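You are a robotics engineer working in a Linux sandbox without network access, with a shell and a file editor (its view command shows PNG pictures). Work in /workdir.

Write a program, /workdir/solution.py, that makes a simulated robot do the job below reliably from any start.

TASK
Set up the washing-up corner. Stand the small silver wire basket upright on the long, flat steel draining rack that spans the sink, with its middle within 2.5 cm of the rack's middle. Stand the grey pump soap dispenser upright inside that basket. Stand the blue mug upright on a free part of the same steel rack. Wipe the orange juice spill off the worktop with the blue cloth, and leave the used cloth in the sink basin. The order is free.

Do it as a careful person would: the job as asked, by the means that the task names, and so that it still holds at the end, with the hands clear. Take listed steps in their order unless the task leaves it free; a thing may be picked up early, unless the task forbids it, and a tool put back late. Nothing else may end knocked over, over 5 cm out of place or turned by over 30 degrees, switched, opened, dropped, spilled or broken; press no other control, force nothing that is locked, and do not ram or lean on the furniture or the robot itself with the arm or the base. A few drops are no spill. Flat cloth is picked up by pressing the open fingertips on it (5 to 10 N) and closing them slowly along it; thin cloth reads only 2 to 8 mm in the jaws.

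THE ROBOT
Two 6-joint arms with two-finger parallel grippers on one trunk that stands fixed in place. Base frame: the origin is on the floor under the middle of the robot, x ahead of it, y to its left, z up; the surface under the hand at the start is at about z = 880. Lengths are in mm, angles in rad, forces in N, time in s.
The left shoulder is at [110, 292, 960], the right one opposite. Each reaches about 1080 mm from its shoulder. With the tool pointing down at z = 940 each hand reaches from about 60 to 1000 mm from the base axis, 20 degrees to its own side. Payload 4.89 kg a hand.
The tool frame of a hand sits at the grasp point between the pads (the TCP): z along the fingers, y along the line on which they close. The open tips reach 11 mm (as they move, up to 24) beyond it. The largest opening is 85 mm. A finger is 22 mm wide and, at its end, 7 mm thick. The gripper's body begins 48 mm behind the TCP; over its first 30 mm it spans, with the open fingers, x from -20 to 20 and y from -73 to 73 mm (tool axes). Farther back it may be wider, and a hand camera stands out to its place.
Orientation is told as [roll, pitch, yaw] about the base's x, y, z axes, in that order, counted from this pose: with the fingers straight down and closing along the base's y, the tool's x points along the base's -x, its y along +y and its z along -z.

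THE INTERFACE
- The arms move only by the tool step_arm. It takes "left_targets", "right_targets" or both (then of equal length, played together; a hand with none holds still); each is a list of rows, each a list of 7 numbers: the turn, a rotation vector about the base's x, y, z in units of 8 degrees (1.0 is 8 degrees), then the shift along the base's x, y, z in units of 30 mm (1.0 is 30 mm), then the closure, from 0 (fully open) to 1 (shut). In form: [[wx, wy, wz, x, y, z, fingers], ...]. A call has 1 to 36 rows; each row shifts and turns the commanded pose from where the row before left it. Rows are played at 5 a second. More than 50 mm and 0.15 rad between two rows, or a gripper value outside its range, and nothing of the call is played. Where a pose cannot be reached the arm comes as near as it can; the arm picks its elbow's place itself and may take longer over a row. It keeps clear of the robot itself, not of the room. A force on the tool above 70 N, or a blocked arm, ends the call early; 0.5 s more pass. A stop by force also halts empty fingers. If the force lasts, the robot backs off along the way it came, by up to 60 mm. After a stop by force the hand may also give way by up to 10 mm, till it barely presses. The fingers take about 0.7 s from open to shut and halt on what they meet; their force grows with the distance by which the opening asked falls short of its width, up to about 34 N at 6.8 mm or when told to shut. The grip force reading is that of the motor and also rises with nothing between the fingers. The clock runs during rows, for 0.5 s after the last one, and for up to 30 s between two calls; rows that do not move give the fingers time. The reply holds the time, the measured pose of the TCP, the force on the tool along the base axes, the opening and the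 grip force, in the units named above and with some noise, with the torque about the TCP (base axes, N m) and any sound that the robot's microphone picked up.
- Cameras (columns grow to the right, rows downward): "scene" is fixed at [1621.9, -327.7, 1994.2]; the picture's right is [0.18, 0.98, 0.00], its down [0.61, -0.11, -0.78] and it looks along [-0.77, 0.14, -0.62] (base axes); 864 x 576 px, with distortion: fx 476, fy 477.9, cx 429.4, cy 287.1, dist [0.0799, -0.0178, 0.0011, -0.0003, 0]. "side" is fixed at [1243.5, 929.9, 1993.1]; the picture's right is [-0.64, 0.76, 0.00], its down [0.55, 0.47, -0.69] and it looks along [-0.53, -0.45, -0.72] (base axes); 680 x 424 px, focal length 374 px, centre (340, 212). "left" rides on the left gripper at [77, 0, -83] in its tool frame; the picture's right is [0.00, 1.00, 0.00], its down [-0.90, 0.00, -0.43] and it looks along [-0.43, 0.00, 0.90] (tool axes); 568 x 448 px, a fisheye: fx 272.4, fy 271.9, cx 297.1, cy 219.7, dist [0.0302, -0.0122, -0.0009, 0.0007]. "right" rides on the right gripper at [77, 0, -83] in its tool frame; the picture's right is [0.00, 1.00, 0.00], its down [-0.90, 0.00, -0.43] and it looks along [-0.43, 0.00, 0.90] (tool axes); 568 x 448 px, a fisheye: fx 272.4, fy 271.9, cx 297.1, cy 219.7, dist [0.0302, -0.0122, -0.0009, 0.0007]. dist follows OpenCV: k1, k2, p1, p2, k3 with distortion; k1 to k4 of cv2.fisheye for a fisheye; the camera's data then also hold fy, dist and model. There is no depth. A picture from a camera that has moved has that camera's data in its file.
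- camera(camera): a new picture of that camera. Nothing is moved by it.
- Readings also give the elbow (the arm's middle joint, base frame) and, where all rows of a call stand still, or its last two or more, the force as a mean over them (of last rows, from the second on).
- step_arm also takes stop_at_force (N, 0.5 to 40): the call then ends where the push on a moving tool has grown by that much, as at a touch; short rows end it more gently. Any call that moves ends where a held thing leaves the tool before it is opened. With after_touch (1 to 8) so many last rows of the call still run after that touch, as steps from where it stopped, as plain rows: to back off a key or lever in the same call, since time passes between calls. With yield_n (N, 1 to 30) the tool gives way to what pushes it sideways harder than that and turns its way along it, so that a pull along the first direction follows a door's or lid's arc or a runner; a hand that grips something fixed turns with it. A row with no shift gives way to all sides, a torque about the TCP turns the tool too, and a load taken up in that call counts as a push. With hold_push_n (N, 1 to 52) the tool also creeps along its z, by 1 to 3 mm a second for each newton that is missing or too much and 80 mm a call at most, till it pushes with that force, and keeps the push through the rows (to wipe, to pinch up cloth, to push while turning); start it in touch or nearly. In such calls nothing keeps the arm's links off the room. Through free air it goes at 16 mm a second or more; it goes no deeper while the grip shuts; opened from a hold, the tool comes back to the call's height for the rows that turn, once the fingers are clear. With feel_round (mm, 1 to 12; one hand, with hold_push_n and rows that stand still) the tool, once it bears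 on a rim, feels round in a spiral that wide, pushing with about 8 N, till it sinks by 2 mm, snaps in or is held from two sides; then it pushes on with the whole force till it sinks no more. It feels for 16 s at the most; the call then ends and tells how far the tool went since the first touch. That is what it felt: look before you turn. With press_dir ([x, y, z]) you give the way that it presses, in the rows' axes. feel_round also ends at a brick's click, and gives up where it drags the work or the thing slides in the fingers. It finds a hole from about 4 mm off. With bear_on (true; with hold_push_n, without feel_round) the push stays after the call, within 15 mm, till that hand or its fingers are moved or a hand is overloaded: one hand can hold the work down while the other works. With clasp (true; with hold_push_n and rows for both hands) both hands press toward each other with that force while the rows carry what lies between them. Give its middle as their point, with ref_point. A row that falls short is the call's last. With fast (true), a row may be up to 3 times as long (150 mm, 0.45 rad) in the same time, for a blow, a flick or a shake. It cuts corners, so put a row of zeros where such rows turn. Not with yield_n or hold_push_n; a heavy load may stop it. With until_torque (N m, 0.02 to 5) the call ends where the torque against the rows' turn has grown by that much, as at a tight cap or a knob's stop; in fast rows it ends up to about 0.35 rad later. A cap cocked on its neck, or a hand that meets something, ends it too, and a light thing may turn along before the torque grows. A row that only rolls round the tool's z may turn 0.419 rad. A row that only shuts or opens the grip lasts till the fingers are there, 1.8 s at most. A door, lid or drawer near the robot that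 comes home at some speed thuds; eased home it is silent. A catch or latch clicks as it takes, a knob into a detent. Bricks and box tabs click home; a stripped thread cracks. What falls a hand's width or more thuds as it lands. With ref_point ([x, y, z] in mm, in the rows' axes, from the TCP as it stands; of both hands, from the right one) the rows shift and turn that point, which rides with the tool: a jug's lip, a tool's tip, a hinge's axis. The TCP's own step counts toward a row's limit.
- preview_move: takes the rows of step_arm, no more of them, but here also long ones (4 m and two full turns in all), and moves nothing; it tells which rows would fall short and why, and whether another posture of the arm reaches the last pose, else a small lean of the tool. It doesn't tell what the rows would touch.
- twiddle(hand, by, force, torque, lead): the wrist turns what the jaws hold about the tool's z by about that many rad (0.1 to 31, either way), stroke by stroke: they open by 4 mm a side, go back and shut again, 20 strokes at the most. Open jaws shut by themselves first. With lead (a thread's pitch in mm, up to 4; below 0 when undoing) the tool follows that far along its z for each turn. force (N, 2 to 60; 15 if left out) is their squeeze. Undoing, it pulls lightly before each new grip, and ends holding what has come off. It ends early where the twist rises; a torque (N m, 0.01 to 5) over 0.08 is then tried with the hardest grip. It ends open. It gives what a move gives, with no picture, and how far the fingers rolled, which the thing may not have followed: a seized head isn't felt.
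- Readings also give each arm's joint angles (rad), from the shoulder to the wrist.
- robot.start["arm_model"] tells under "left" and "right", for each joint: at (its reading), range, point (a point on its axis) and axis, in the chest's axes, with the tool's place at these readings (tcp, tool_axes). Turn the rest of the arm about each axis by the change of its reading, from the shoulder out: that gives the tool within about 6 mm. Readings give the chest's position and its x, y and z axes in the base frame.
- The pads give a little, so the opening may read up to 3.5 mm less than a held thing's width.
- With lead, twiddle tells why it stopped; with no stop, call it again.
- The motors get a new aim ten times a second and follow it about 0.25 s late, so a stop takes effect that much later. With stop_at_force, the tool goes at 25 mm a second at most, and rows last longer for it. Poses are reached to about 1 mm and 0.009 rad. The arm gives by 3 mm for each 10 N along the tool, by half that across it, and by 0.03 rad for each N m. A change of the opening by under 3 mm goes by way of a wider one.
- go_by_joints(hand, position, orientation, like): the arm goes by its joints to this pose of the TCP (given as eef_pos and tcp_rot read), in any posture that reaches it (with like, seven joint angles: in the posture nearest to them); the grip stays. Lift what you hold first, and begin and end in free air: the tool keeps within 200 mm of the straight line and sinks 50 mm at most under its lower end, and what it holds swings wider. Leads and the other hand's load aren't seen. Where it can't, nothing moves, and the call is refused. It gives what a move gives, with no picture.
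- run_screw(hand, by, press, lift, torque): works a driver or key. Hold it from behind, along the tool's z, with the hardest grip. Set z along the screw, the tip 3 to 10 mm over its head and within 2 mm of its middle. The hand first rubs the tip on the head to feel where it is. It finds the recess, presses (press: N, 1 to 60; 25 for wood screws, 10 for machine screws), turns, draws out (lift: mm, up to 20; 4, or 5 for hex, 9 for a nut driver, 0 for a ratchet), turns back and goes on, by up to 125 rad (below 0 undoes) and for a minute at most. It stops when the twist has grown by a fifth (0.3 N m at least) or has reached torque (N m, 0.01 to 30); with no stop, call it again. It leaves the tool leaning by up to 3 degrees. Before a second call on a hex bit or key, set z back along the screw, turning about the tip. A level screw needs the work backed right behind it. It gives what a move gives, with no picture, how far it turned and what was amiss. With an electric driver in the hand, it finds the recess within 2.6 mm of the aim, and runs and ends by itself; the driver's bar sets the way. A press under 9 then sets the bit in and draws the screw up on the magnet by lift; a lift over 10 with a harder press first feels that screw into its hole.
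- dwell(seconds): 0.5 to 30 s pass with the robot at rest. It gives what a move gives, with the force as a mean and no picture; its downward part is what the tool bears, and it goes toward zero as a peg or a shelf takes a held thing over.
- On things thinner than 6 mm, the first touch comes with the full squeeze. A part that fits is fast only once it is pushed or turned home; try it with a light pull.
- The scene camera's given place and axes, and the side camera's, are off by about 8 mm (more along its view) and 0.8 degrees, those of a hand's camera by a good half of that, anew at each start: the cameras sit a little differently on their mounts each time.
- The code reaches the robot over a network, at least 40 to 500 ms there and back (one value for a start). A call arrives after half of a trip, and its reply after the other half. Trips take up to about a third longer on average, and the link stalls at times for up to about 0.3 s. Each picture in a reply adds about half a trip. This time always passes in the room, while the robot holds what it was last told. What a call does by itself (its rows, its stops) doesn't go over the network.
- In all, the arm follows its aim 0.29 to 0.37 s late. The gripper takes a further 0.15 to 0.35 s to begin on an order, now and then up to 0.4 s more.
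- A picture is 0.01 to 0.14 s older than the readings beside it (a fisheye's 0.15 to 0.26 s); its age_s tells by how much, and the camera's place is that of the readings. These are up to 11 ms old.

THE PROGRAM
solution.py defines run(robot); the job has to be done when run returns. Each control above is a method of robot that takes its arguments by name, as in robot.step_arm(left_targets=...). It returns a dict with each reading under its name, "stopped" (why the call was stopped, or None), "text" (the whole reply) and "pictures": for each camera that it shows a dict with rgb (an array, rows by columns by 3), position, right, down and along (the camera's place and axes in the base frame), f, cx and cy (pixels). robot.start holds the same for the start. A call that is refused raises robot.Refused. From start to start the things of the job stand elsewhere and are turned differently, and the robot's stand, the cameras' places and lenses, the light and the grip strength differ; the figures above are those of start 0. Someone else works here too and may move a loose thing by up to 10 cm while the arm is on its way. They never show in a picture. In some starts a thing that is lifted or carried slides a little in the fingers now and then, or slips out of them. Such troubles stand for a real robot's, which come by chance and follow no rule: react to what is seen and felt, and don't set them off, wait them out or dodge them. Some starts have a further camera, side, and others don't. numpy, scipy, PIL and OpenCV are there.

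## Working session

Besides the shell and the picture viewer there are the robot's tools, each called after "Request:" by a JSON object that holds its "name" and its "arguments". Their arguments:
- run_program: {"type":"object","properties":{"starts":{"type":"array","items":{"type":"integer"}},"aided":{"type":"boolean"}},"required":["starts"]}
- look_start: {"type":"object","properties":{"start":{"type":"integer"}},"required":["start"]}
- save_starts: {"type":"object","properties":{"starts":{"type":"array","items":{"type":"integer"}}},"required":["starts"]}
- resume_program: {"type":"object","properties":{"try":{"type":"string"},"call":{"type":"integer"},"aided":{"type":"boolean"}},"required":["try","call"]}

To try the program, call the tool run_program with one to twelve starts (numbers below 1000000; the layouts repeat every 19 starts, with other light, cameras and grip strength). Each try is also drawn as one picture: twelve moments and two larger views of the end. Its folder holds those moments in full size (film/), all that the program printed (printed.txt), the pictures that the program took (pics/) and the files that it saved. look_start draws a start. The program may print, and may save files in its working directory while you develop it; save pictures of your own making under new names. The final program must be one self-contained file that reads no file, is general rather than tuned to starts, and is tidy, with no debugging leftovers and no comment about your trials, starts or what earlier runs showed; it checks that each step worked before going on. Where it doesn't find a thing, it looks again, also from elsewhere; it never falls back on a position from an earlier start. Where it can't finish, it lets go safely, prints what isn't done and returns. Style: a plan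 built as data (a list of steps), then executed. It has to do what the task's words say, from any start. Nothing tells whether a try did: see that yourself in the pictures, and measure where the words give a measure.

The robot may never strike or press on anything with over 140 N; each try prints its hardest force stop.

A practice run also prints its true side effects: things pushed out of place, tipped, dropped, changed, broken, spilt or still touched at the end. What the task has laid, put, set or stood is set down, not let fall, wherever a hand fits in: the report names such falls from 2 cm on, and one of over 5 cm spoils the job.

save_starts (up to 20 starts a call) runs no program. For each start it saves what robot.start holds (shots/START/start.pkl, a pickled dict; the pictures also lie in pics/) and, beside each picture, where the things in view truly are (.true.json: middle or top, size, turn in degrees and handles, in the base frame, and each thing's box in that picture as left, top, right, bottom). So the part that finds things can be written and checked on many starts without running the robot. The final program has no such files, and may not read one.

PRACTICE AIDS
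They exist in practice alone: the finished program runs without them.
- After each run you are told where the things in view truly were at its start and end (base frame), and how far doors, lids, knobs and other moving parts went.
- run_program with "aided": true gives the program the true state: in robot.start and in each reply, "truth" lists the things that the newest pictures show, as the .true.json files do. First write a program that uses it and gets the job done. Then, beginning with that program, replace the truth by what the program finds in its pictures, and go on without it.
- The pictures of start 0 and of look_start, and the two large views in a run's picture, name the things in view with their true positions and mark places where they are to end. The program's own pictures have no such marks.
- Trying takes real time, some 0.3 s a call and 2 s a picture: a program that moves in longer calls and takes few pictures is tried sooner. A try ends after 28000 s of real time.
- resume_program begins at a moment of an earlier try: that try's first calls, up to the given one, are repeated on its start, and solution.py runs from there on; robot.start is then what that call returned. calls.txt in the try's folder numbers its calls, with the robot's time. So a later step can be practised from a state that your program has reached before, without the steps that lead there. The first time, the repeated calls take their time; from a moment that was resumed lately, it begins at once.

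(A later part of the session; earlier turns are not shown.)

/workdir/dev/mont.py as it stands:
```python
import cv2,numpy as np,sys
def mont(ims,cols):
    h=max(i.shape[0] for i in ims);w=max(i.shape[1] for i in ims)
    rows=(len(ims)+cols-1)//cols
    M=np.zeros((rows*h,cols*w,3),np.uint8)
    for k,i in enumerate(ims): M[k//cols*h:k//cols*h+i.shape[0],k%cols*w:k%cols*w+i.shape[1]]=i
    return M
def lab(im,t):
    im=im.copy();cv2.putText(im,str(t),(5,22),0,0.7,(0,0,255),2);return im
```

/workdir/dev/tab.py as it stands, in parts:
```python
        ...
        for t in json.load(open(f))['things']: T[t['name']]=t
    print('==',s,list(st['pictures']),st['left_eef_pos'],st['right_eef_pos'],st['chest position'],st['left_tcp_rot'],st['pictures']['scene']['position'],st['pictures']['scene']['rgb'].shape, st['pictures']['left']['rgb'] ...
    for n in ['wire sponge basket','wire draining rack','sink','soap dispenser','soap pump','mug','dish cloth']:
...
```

View /workdir/v/a.png

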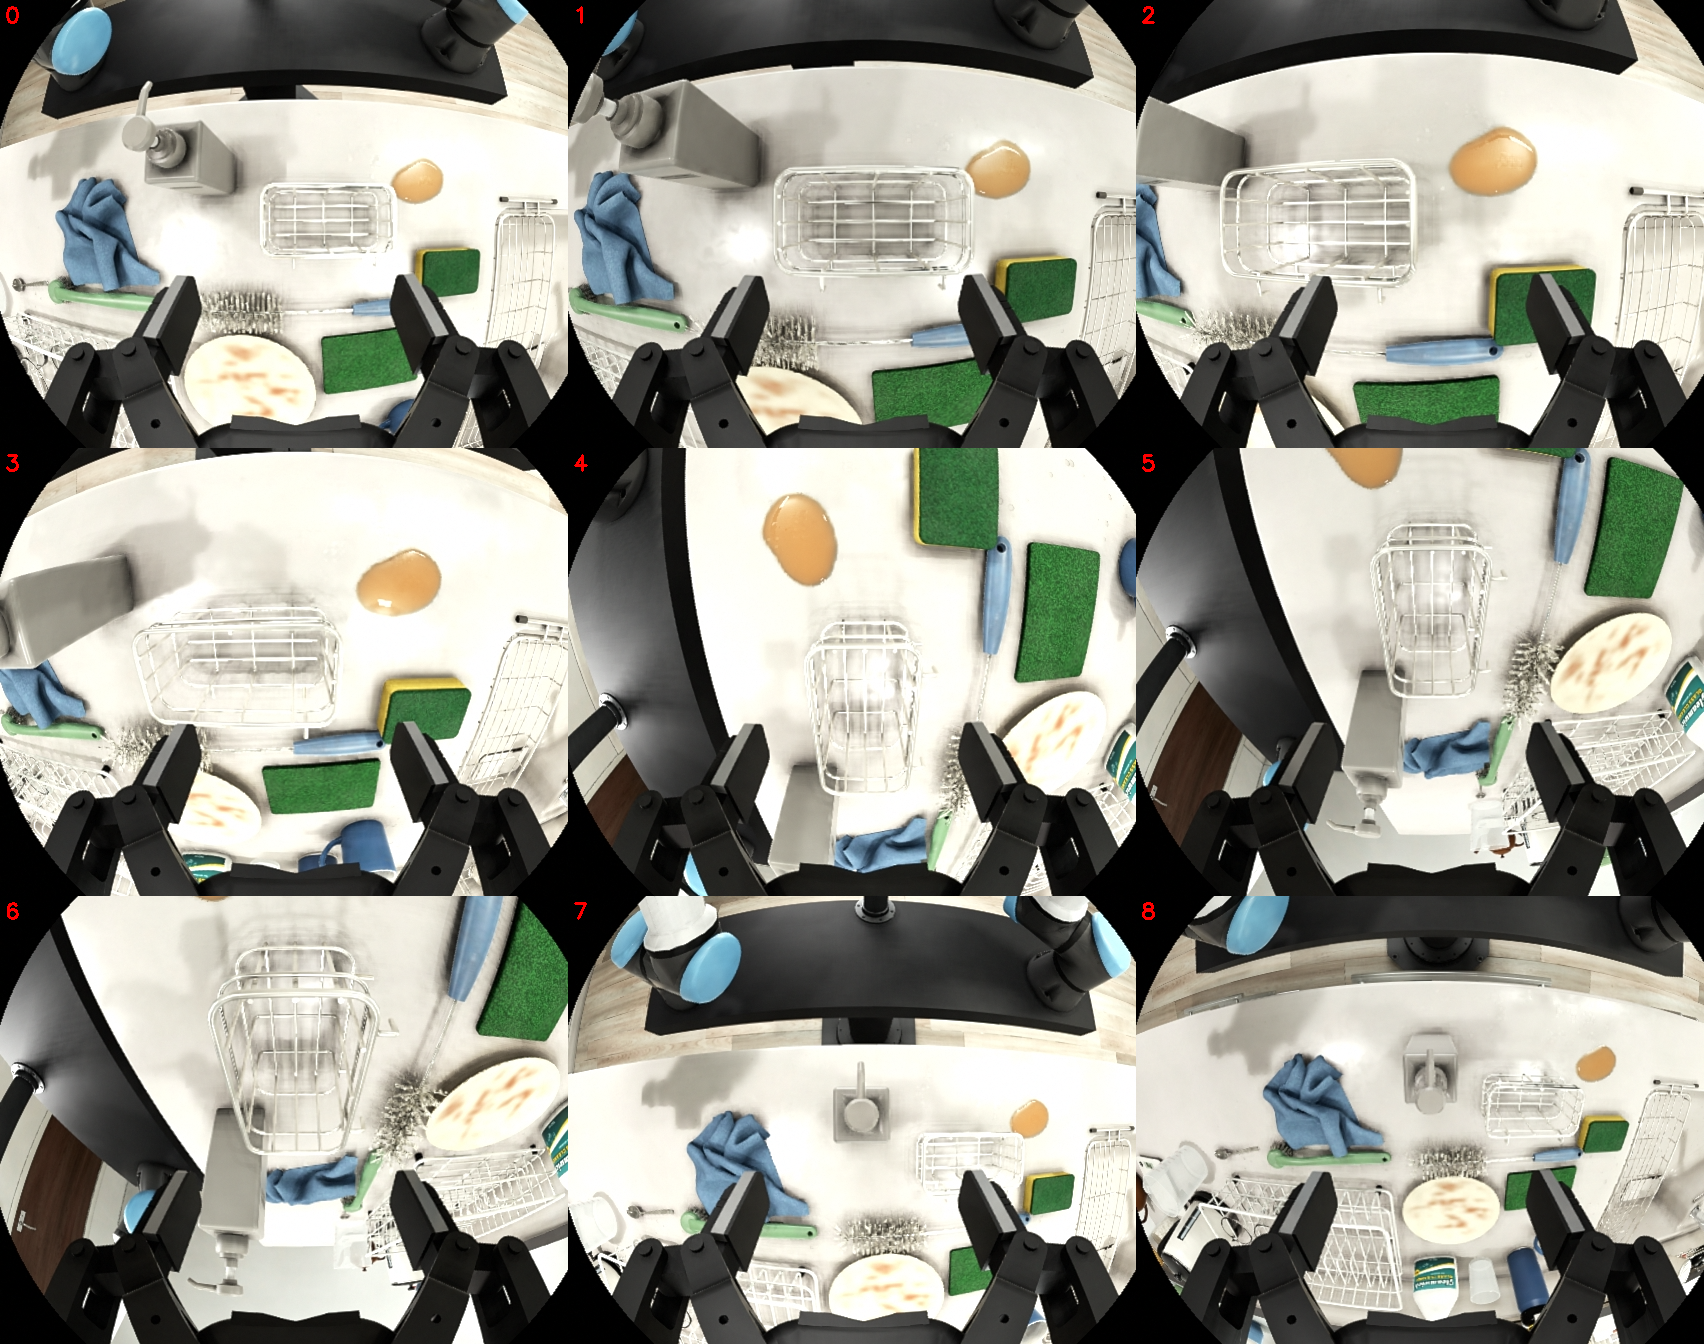

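View /workdir/v/b.png

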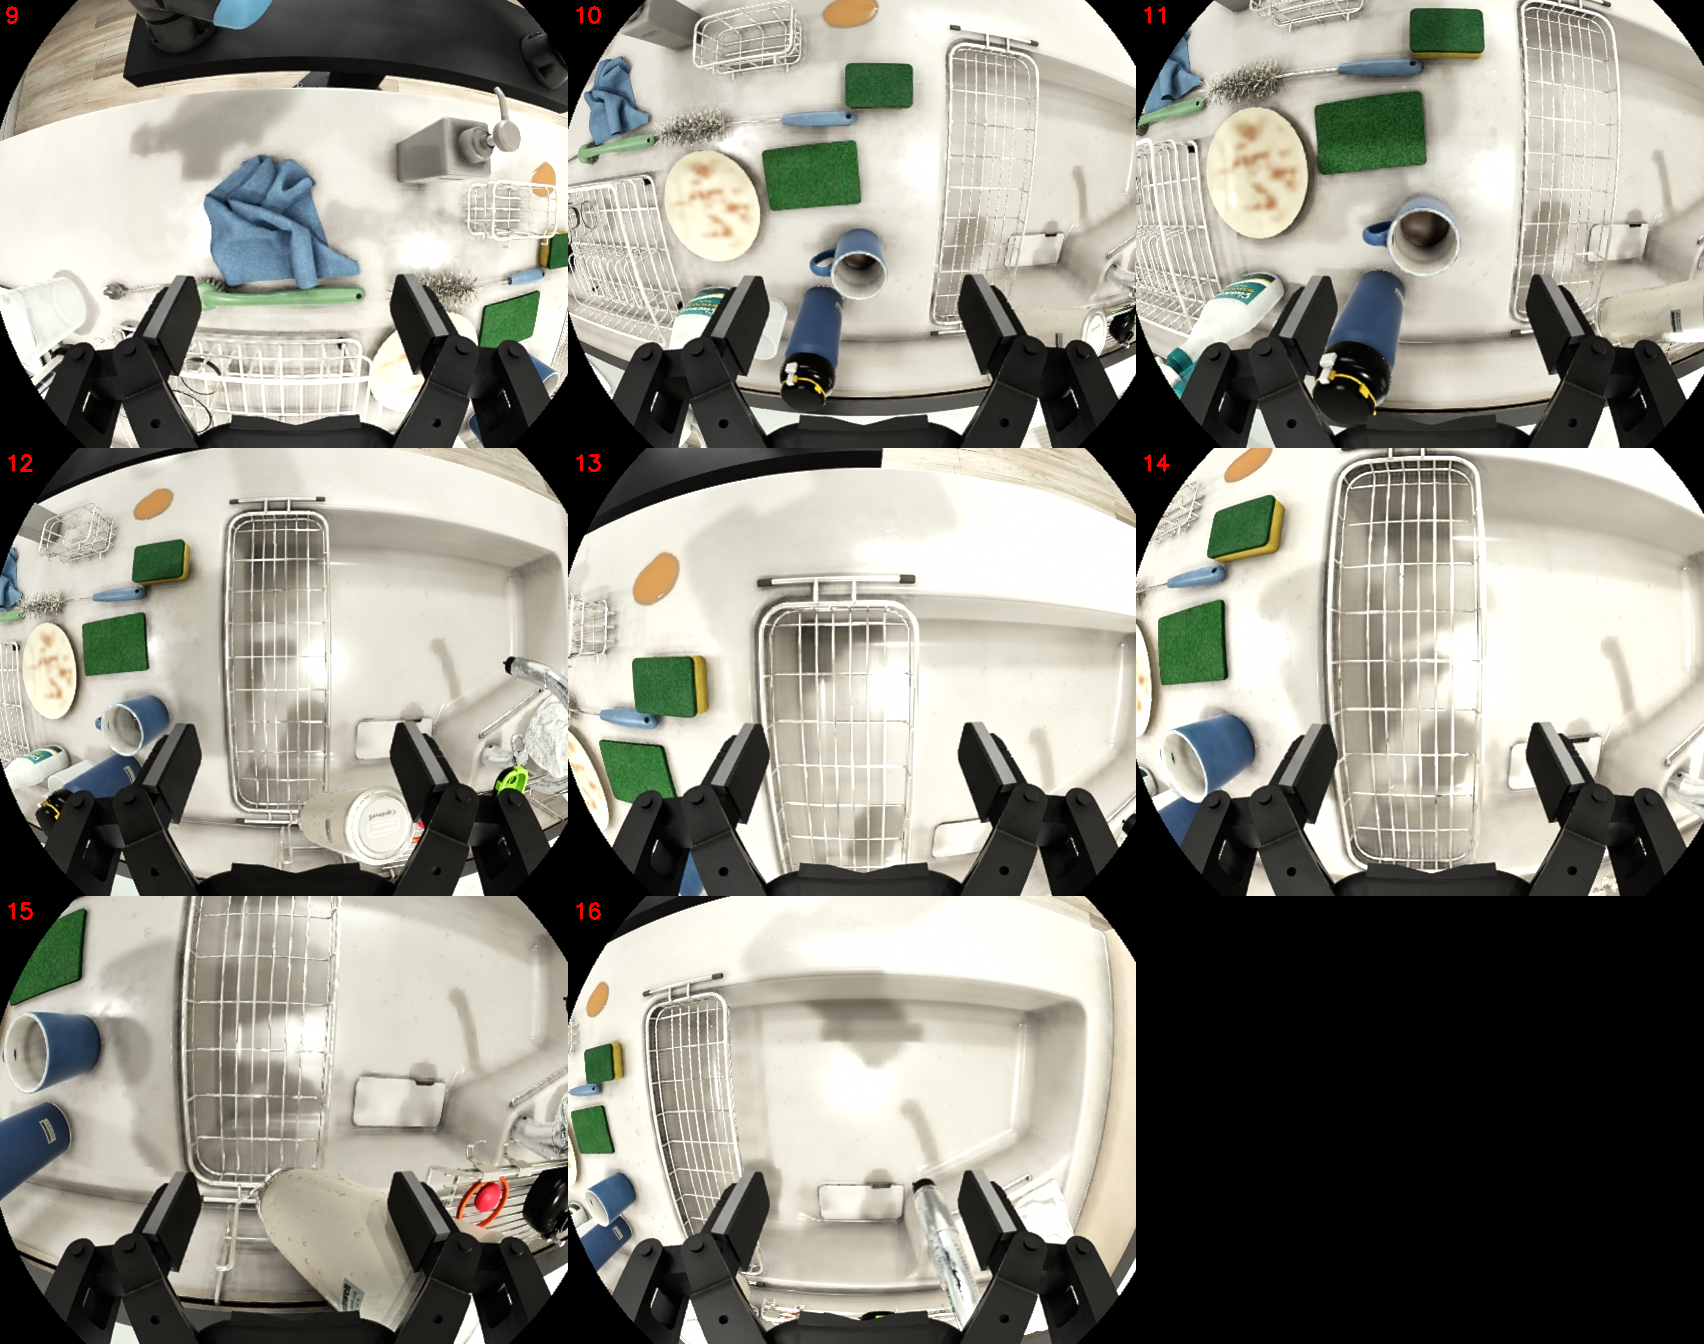

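```bash
cd /workdir; cat > dev/cam.py <<'E'
import numpy as np,cv2,pickle
def axes(p): return np.array([p['right'],p['down'],p['along']],float)
def proj(p,X):
    c=(np.asarray(X,float)-p['position'])@axes(p).T
    r=np.hypot(c[...,0],c[...,1])+1e-9
    if p.get('model')=='fisheye':
        t=np.arctan2(r,c[...,2]);k=p['dist'];t2=t*t
        s=t*(1+t2*(k[0]+t2*(k[1]+t2*(k[2]+t2*k[3]))))/r
        x,y=c[...,0]*s,c[...,1]*s
    else:
        x,y=c[...,0]/c[...,2],c[...,1]/c[...,2]
        if 'dist' in p:
            k1,k2,p1,p2,k3=p['dist'];r2=x*x+y*y;s=1+r2*(k1+r2*(k2+r2*k3))
            x,y=x*s+2*p1*x*y+p2*(r2+2*x*x),y*s+p1*(r2+2*y*y)+2*p2*x*y
    return np.stack([p['f']*x+p['cx'],p.get('fy',p['f'])*y+p['cy']],-1)
def ray(p,uv):
    uv=np.asarray(uv,float);x=(uv[...,0]-p['cx'])/p['f'];y=(uv[...,1]-p['cy'])/p.get('fy',p['f'])
    td=np.hypot(x,y)+1e-9;t=td.copy();k=p['dist']
    for _ in range(8):
        t2=t*t;t=td/(1+t2*(k[0]+t2*(k[1]+t2*(k[2]+t2*k[3]))))
    s=np.sin(t)/td
    return np.stack([x*s,y*s,np.cos(t)],-1)@axes(p)
def onz(p,uv,z):
    d=ray(p,uv);return p['position']+d*((z-p['position'][2])/d[...,2])[...,None]
def ortho(p,x0,x1,y0,y1,z,mm=1.):
    X,Y=np.meshgrid(np.arange(x0,x1,mm),np.arange(y0,y1,mm),indexing='ij')
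    uv=proj(p,np.stack([X,Y,np.full_like(X,z,dtype=float)],-1)).astype(np.float32)
    return cv2.remap(p['rgb'],uv[...,0],uv[...,1],cv2.INTER_CUBIC)
def ld(f): return pickle.load(open(f,'rb'))['pic']
def tri(ps,uvs):
    A=np.zeros((3,3));b=np.zeros(3)
    for p,uv in zip(ps,uvs):
        d=ray(p,uv);M=np.eye(3)-np.outer(d,d);A+=M;b+=M@p['position']
    return np.linalg.solve(A,b)
def grid(im,x0,y0,mm,step=10):
    im=np.ascontiguousarray(im)
    for i in range(int(np.ceil(x0/step))*step,int(x0+im.shape[0]*mm),step):
        r=int(round((i-x0)/mm));cv2.line(im,(0,r),(12,r),(255,0,0),1)
        if i%(2*step)==0: cv2.putText(im,str(i),(13,r+4),0,.4,(255,0,0),1)
    for j in range(int(np.ceil(y0/step))*step,int(y0+im.shape[1]*mm),step):
        c=int(round((j-y0)/mm));cv2.line(im,(c,0),(c,12),(255,0,0),1)
        if j%(2*step)==0: cv2.putText(im,str(j),(c-12,24),0,.4,(255,0,0),1)
    return im
E
python3 -c "
import sys,pickle;sys.path.insert(0,'dev')
from mont import *;from cam import *
def g(k,x0,x1,y0,y1,s):
    im=ld(f'runs/002_start4/e{k:02d}.pkl')['rgb'][y0:y1,x0:x1,::-1]
    im=(255*(im/255.)**2.5).astype(np.uint8)
    return lab(cv2.resize(im,None,fx=s,fy=s,interpolation=cv2.INTER_CUBIC),k)
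cv2.imwrite('v/a.png',mont([g(1,195,415,140,300,4),g(2,75,295,140,300,4),g(3,125,345,140,300,4),g(6,180,420,35,275,3)],2))
"
```

```text
(no output)
```

View /workdir/v/a.png

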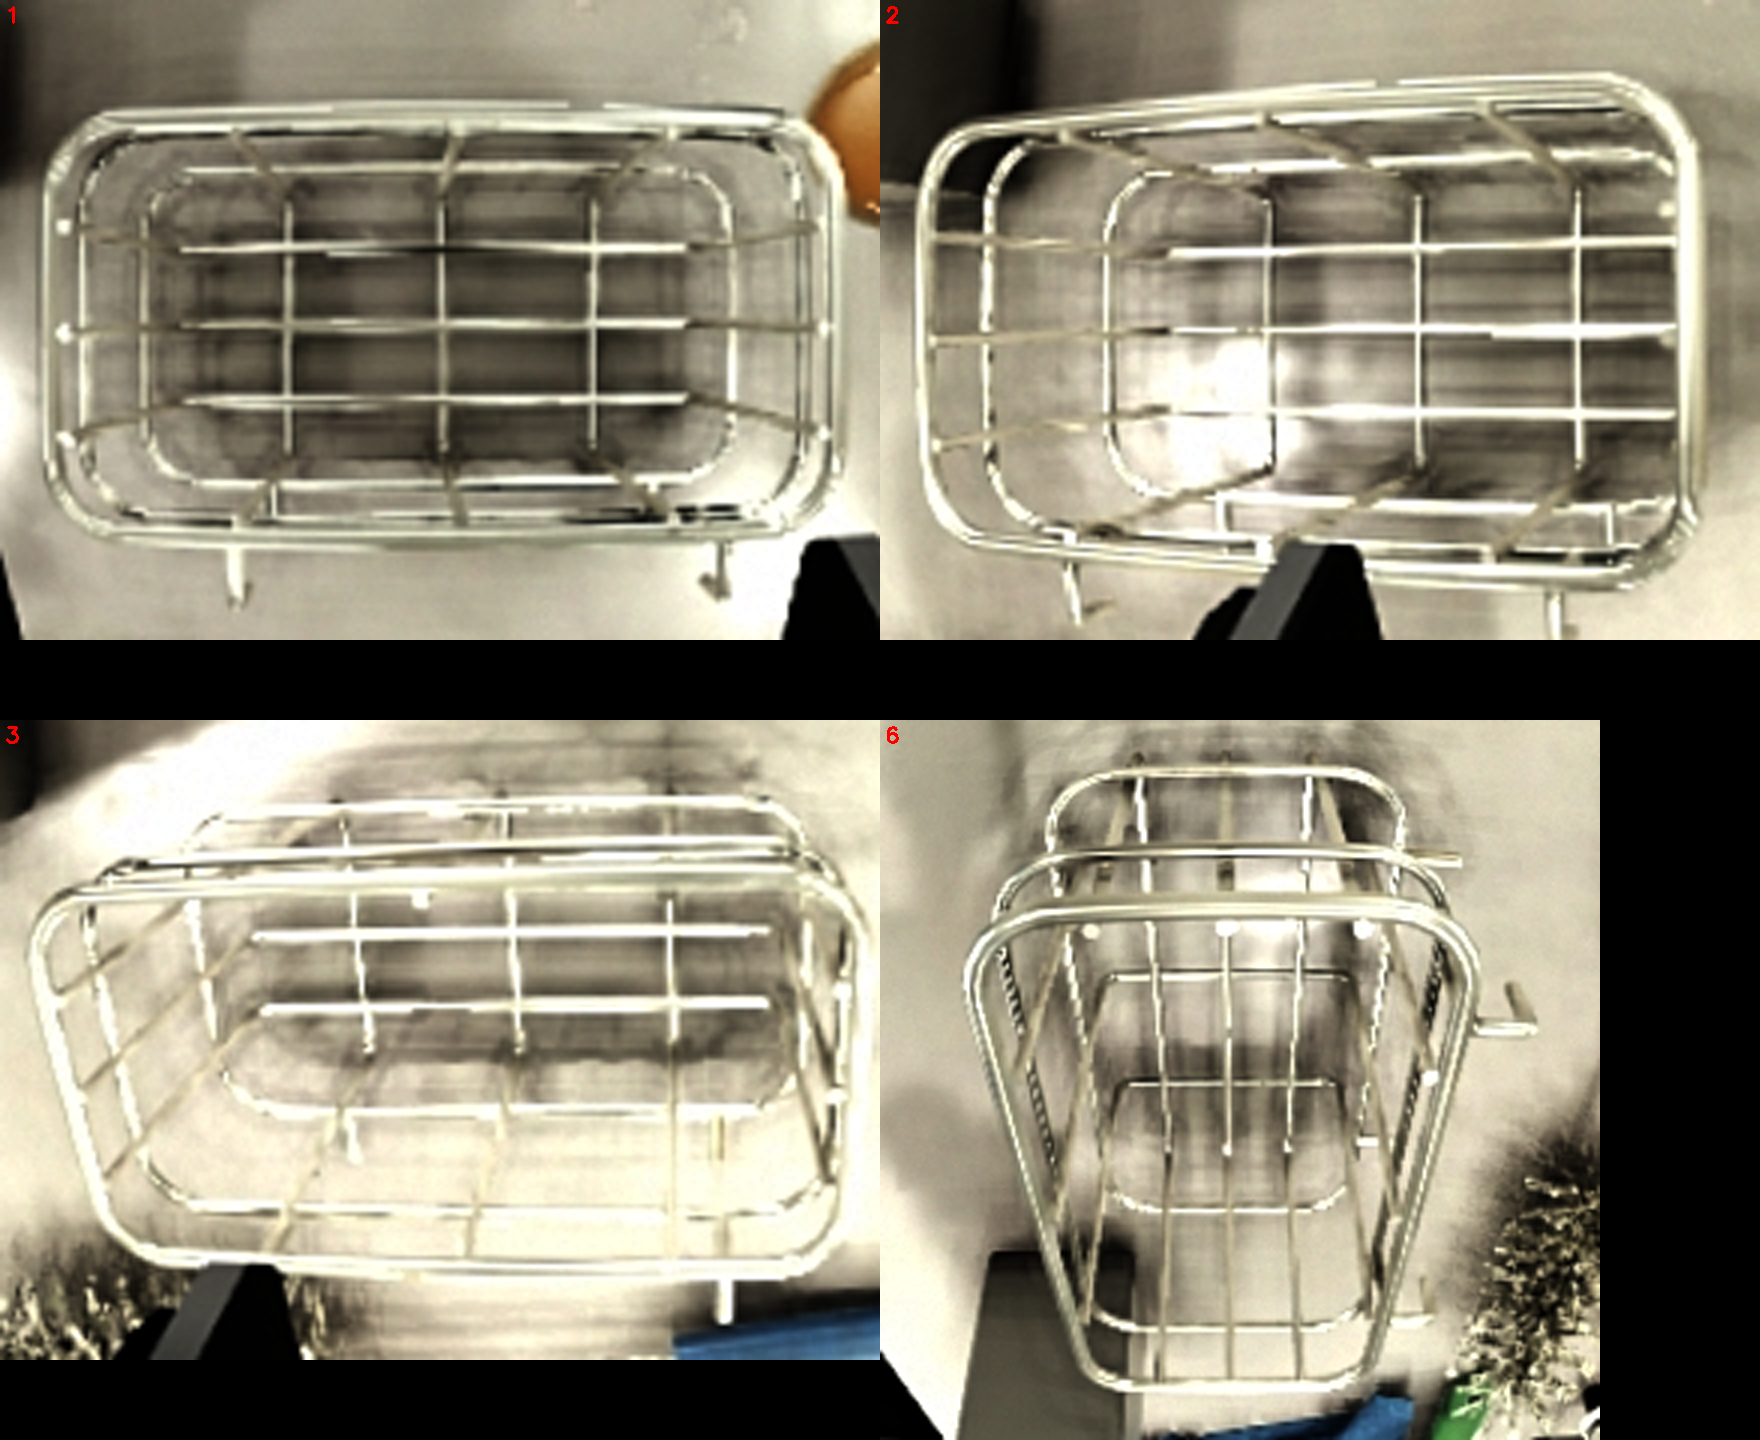

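```bash
cd /workdir; cat > dev/cal.py <<'E'
import sys;sys.path.insert(0,'dev')
from cam import *
from scipy.spatial.transform import Rotation as Rot
from scipy.optimize import least_squares
def fix(p,q):
    A=axes(p);B=Rot.from_rotvec(q[3:6]*1e-3).as_matrix()@A
    o=dict(p);o['position']=p['position']+q[:3]@A;o['right'],o['down'],o['along']=B
    if len(q)>6: o['f']=p['f']*(1+q[6]*1e-3);o['fy']=p['fy']*(1+q[6]*1e-3)
    return o
def valid(p):
    h,w=p['rgb'].shape[:2];v,u=np.mgrid[:h,:w]
    m=(np.hypot(u-p['cx'],v-p['cy'])<285)&(u>3)&(v>3)&(u<w-4)&(v<h-4)
    m&=~((v>255)&(np.abs(u-p['cx'])>62))&(v<385)
    return m
def tracks(P,box,z=885,mm=1.25):
    x0,x1,y0,y1=box
    O=[];M=[]
    for p in P:
        g=cv2.cvtColor(ortho(p,*box,z,mm),cv2.COLOR_RGB2GRAY).astype(np.float32)
        m=ortho({**p,'rgb':valid(p).astype(np.uint8)*255},*box,z,mm)>200
        O.append(g);M.append(cv2.erode(m.astype(np.uint8),np.ones((21,21))))
    out=[];r=9;S=14
    for i in range(len(P)):
        for j in range(i+1,len(P)):
            m=M[i]&M[j];m[:r+S+1]=0;m[-r-S-1:]=0;m[:,:r+S+1]=0;m[:,-r-S-1:]=0
            c=cv2.goodFeaturesToTrack(O[i],120,.02,8,mask=m,blockSize=5)
            if c is None: continue
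            for u,v in c[:,0].astype(int):
                t=O[i][v-r:v+r+1,u-r:u+r+1]
                R=cv2.matchTemplate(O[j][v-r-S:v+r+S+1,u-r-S:u+r+S+1],t,cv2.TM_CCOEFF_NORMED)
                _,s,_,(a,b)=cv2.minMaxLoc(R)
                if s<.9 or not(0<a<2*S and 0<b<2*S):continue
                du=.5*(R[b,a-1]-R[b,a+1])/(R[b,a-1]-2*s+R[b,a+1]);dv=.5*(R[b-1,a]-R[b+1,a])/(R[b-1,a]-2*s+R[b+1,a])
                A=[x0+v*mm,y0+u*mm,z];B=[x0+(v+b-S+dv)*mm,y0+(u+a-S+du)*mm,z]
                out.append([i,j,*proj(P[i],A),*proj(P[j],B)])
    return np.array(out)
def res(q,P,T,pts=False):
    Q=[fix(p,q) for p in P];i=T[:,0].astype(int);j=T[:,1].astype(int)
    C=np.array([p['position'] for p in Q]);A=np.array([axes(p) for p in Q])
    I={**Q[0],'right':[1,0,0],'down':[0,1,0],'along':[0,0,1]}
    a=np.einsum('nk,nkj->nj',ray(I,T[:,2:4]),A[i]);b=np.einsum('nk,nkj->nj',ray(I,T[:,4:6]),A[j])
    n=np.cross(a,b);ln=np.linalg.norm(n,axis=1);d=C[j]-C[i]
    ta=(np.cross(d,b)*n).sum(1)/ln**2
    if pts: return C[i]+a*ta[:,None]
    return (d*n).sum(1)/ln/np.abs(ta)*272
if __name__=='__main__':
    P=[ld(f'runs/002_start4/e{k:02d}.pkl') for k in range(17)]
    T=tracks(P,(250,900,-350,650));print(len(T))
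    for n in (6,7):
        f=lambda q:np.r_[res(q,P,T)/.3,q/np.array([5,5,5,8,8,8,10])[:n]]
        s=least_squares(f,np.zeros(n),loss='cauchy');r=res(s.x,P,T)
        print(s.x.round(2),np.median(np.abs(r)),np.median(np.abs(res(np.zeros(n),P,T))),np.sqrt(np.diag(np.linalg.inv(s.jac.T@s.jac))).round(2))
        X=res(s.x,P,T,True);print(np.percentile(X[:,2],[5,10,25,50,75,90]))
        sp=X[(np.abs(X[:,0]-645)<65)&(np.abs(X[:,1]-195)<80)];print('pad z',np.median(sp[:,2]),len(sp))
        if n==6: np.save('dev/q4.npy',s.x)
E
time python3 dev/cal.py
```

```text
1086
[ 0.59 -2.    5.65 -1.03 -3.45 -8.13] 0.685121512369706 2.295246958198362 [0.13 0.13 0.16 0.34 0.28 0.15]
[872.10895139 876.52787294 880.58729989 884.47501276 889.50465602
 899.99178604]
pad z 885.0782763434152 277
[ 0.57 -2.02  5.88 -0.92 -3.51 -8.16 -0.58] 0.6739948333843172 2.295246958198362 [0.13 0.13 0.25 0.34 0.29 0.16 0.48]
[872.18065674 876.62648503 880.6400865  884.53634191 889.55382132
 899.99946063]
pad z 885.1175076387508 277
real	0m2.325s
user	0m2.168s
sys	0m0.414s
```

```bash
cd /workdir; cat > dev/t1.py <<'E'
from cal import *
P=[ld(f'runs/002_start4/e{k:02d}.pkl') for k in range(17)]
T=tracks(P,(250,900,-350,650));q=np.load('dev/q4.npy');r=res(q,P,T)
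for i in range(17):
    print(i,' '.join('%5.1f'%np.median(r[(T[:,0]==i)&(T[:,1]==j)]) if ((T[:,0]==i)&(T[:,1]==j)).sum()>4 else '    .' for j in range(17)), P[i]['age_s'])
for i in range(17):
    print(i,' '.join('%5.1f'%np.median(np.abs(x-np.median(x))) if len(x:=r[(T[:,0]==i)&(T[:,1]==j)])>4 else '    .' for j in range(17)))
for k in range(17):
    d=pickle.load(open(f'runs/002_start4/e{k:02d}.pkl','rb'))
    print(k,(d['R'].T@(d['pic']['position']-d['p'])).round(1),(axes(d['pic'])@d['R']).round(3).ravel())
from mont import *
cv2.imwrite('v/a.png',mont([ortho(fix(P[k],q),250,850,-350,650,880,1.2)[...,::-1] for k in (0,7,10,12)],2))
E
python3 dev/t1.py
```

```text
0     .   0.0   0.1  -0.5   0.2  -0.8  -2.6  -0.1  -0.1  -0.7   0.0  -0.1  -0.5  -0.1   0.8     .     . 0.207
1     .     .  -0.6  -0.3   0.3   0.1  -0.7     .  -0.0  -0.5   0.3     .     .     .     .     .     . 0.219
2     .     .     .  -0.4   0.4   0.3   0.1     .  -0.3     .  -0.4     .     .     .     .     .     . 0.212
3     .     .     .     .   0.1  -0.0  -0.0  -0.8  -0.1  -1.9   0.2   0.3   0.5  -0.8   5.3     .     . 0.225
4     .     .     .     .     .  -0.1   0.0   1.4  -0.2     .  -0.3   0.4   0.1  -0.1   3.1   4.5   1.9 0.234
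5     .     .     .     .     .     .   0.1  -2.3  -0.6  -0.8   0.0  -0.2   0.1  -0.0   3.7     .   1.3 0.227
6     .     .     .     .     .     .     . -10.7  -0.5     .   0.4   2.0  -0.1     .   8.2     .     . 0.205
7     .     .     .     .     .     .     .     .  -0.3   0.3   0.2     .  -1.1     .     .     .     . 0.207
8     .     .     .     .     .     .     .     .     .  -0.4   0.5     .     .  -0.0  -0.1     .  -0.1 0.22
9     .     .     .     .     .     .     .     .     .     .     .     .     .     .     .     .     . 0.234
10     .     .     .     .     .     .     .     .     .     .     .  -0.1  -0.0   0.2  -0.3   1.4   0.1 0.204
11     .     .     .     .     .     .     .     .     .     .     .     .   0.6   0.2   0.2   0.3   1.6 0.206
12     .     .     .     .     .     .     .     .     .     .     .     .     .   0.3   0.0  -0.7   0.8 0.211
13     .     .     .     .     .     .     .     .     .     .     .     .     .     .     .     .   0.3 0.216
14     .     .     .     .     .     .     .     .     .     .     .     .     .     .     .   0.6  -0.1 0.233
15     .     .     .     .     .     .     .     .     .     .     .     .     .     .     .     .     . 0.226
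16     .     .     .     .     .     .     .     .     .     .     .     .     .     .     .     .     . 0.21
0     .   0.3   0.3   0.3   0.9   1.0   2.3   0.3   0.5   2.0   0.5   0.5   0.5   0.2   0.6     .     .
1     .     .   0.4   0.7   0.1   0.7   1.9     .   0.4   2.1   0.4     .     .     .     .     .     .
2     .     .     .   0.4   0.5   0.4   0.4     .   0.4     .   0.8     .     .     .     .     .     .
3     .     .     .     .   0.5   0.4   0.3   0.4   1.1   2.4   4.0   2.0   1.0   0.8   2.2     .     .
4     .     .     .     .     .   0.1   0.4   3.6   0.3     .   0.6   0.8   0.4   0.2   3.2   1.2   3.0
5     .     .     .     .     .     .   0.4   2.5   1.0   4.0   1.8   1.1   0.1   0.1   2.6     .   2.1
6     .     .     .     .     .     .     .   4.1   1.0     .   0.8   2.2   1.0     .   4.9     .     .
7     .     .     .     .     .     .     .     .   0.4   1.1   1.4     .   0.9     .     .     .     .
8     .     .     .     .     .     .     .     .     .   0.6   0.5     .     .   0.2   2.7     .   4.7
9     .     .     .     .     .     .     .     .     .     .     .     .     .     .     .     .     .
10     .     .     .     .     .     .     .     .     .     .     .   0.1   0.2   0.0   0.8   2.2   0.4
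11     .     .     .     .     .     .     .     .     .     .     .     .   0.4   2.6   1.5   1.3   2.1
12     .     .     .     .     .     .     .     .     .     .     .     .     .   0.3   0.2   1.1   0.9
13     .     .     .     .     .     .     .     .     .     .     .     .     .     .     .     .   0.2
14     .     .     .     .     .     .     .     .     .     .     .     .     .     .     .   0.1   0.3
15     .     .     .     .     .     .     .     .     .     .     .     .     .     .     .     .     .
16     .     .     .     .     .     .     .     .     .     .     .     .     .     .     .     .     .
0 [ 77.1  -1.1 -84. ] [ 0.001  1.     0.    -0.903  0.001 -0.429 -0.429  0.     0.903]
1 [ 77.3  -1.1 -84. ] [ 0.001  1.     0.001 -0.903  0.001 -0.429 -0.429 -0.     0.903]
2 [ 77.   -1.3 -84.3] [ 0.001  1.     0.    -0.903  0.001 -0.429 -0.429  0.     0.903]
3 [ 76.3  -0.9 -84.4] [ 0.002  1.     0.    -0.903  0.002 -0.43  -0.43   0.001  0.903]
4 [ 75.6   0.3 -84.2] [ 0.002  1.    -0.    -0.903  0.001 -0.43  -0.43   0.001  0.903]
5 [ 75.6   0.2 -83.6] [ 0.002  1.    -0.001 -0.903  0.002 -0.43  -0.431  0.002  0.903]
6 [ 75.6   0.3 -83.3] [ 0.002  1.    -0.002 -0.903  0.001 -0.431 -0.431  0.002  0.903]
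7 [ 77.1  -1.1 -84. ] [ 0.001  1.     0.001 -0.903  0.001 -0.43  -0.43   0.     0.903]
8 [ 76.8  -1.1 -84. ] [ 0.001  1.     0.001 -0.903  0.002 -0.43  -0.43  -0.     0.903]
9 [ 77.3  -1.3 -84.2] [ 0.001  1.     0.001 -0.903  0.001 -0.431 -0.431  0.     0.903]
10 [ 76.9  -1.2 -84.2] [ 0.003  1.     0.    -0.903  0.002 -0.43  -0.43   0.001  0.903]
11 [ 76.8  -0.9 -84. ] [ 0.001  1.     0.    -0.903  0.001 -0.43  -0.43  -0.     0.903]
12 [ 77.2  -1.1 -84. ] [ 0.001  1.     0.001 -0.902  0.001 -0.431 -0.431 -0.     0.902]
13 [ 76.7  -1.  -84.1] [ 0.002  1.     0.001 -0.903  0.002 -0.431 -0.431 -0.     0.903]
14 [ 77.3  -1.2 -84.3] [ 0.001  1.     0.001 -0.903  0.001 -0.43  -0.43  -0.001  0.903]
15 [ 77.   -0.8 -83.8] [ 0.     1.     0.001 -0.902  0.001 -0.431 -0.431 -0.001  0.902]
16 [ 76.8  -1.3 -84.3] [ 0.002  1.     0.001 -0.903  0.002 -0.429 -0.429 -0.     0.903]
```

View /workdir/v/a.png

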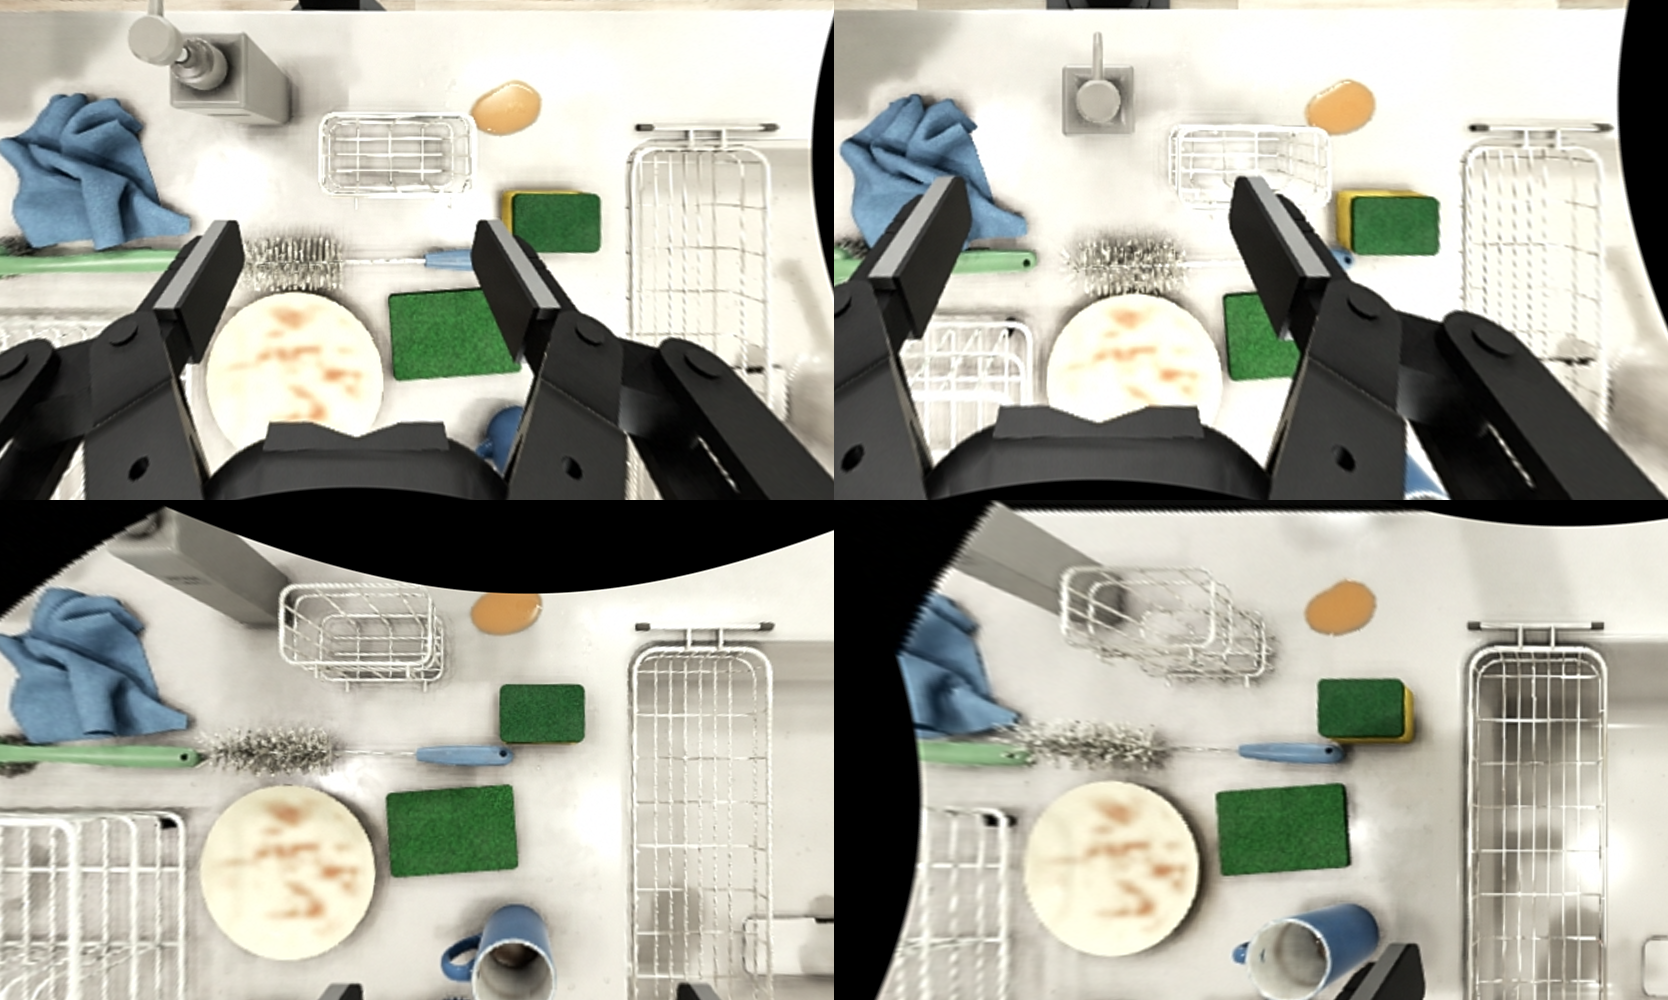

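```bash
cd /workdir; cat > dev/t2.py <<'E'
from cal import *
from mont import *
q=np.load('dev/q4.npy')
P=[fix(ld(f'runs/002_start4/e{k:02d}.pkl'),q) for k in range(17)]
def u(k,x,y):
    x0,y0,s,ox,oy={1:(195,140,4,0,0),2:(75,140,4,880,0),3:(125,140,4,0,720),6:(180,35,3,880,720)}[k]
    return [x0+(x-ox+.5)/s-.5,y0+(y-oy+.5)/s-.5]
for name,pts in dict(floor_mid={1:(443,324),2:(1419,331),3:(514,931),6:(1228,975)},
   floor_a={1:(290,249),2:(1271,251),6:(1152,1083)},floor_b={1:(592,400),2:(1579,414),3:(673,1003)},
   floor_end={1:(182,326),2:(1168,331),3:(253,937),6:(1227,1152)},
   hook1={1:(238,605),2:(1080,622),6:(1430,1320)},hook2={1:(720,597),3:(725,1322),6:(1535,1030)},
   top_mid_near={1:(455,128),2:(1262,120),3:(421,899)},top_end={1:(63,332),2:(932,341),6:(1228,1377)},top_end2={1:(825,327),3:(843,993),6:(1227,928)}).items():
    print(name,tri([P[k] for k in pts],[u(k,*v) for k,v in pts.items()]).round(1))
g=lambda im:(255*(im/255.)**2).astype(np.uint8)
ims=[]
for z in (883,905,935,955):
    im=np.mean([g(ortho(P[k],370,500,0,220,z,.28)) for k in (0,1,2,3,4,5,6)],0).astype(np.uint8)
    ims.append(lab(grid(cv2.normalize(im,None,0,255,cv2.NORM_MINMAX)[...,::-1],370,0,.28),z))
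cv2.imwrite('v/a.png',mont(ims,2))
E
python3 dev/t2.py
```

```text
floor_mid [435.5 118.8 882.1]
floor_a [414.9  80.4 882.3]
floor_b [454.5 156.4 882.6]
floor_end [434.9  53.5 885.8]
hook1 [484.1  79.1 965.4]
hook2 [484.7 166.6 965. ]
top_mid_near [400.2 118.4 965.3]
top_end [435.1  47.3 964.1]
top_end2 [430.8 185.2 958. ]
```

```bash
cd /workdir; cat > dev/t3.py <<'E'
from cal import *
from mont import *
q=np.load('dev/q4.npy')
P=[fix(ld(f'runs/002_start4/e{k:02d}.pkl'),q) for k in range(17)]
g=lambda im:(255*(im/255.)**2).astype(np.uint8)
ims=[]
for z,ks in ((849,(12,13,14)),(876,(12,13,14)),(884,(10,12,13,14)),(884,(12,))):
    im=np.mean([g(ortho(P[k],380,1000,390,600,z,.5)) for k in ks],0).astype(np.uint8)
    ims.append(lab(grid(cv2.normalize(im,None,0,255,cv2.NORM_MINMAX)[...,::-1],380,390,.5),z))
cv2.imwrite('v/a.png',mont(ims,4))
def c(k,x0,x1,y0,y1,s):
    im=P[k]['rgb'][y0:y1,x0:x1,::-1]
    return lab(cv2.resize(g(im),None,fx=s,fy=s,interpolation=cv2.INTER_CUBIC),k)
cv2.imwrite('v/b.png',mont([c(0,110,250,70,210,4),c(7,225,365,135,275,4),c(9,390,530,70,210,4),c(6,150,350,205,405,2.8),c(1,0,200,40,240,2.8),c(11,200,340,170,310,4)],3))
E
python3 dev/t3.py
```

```text
(no output)
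```

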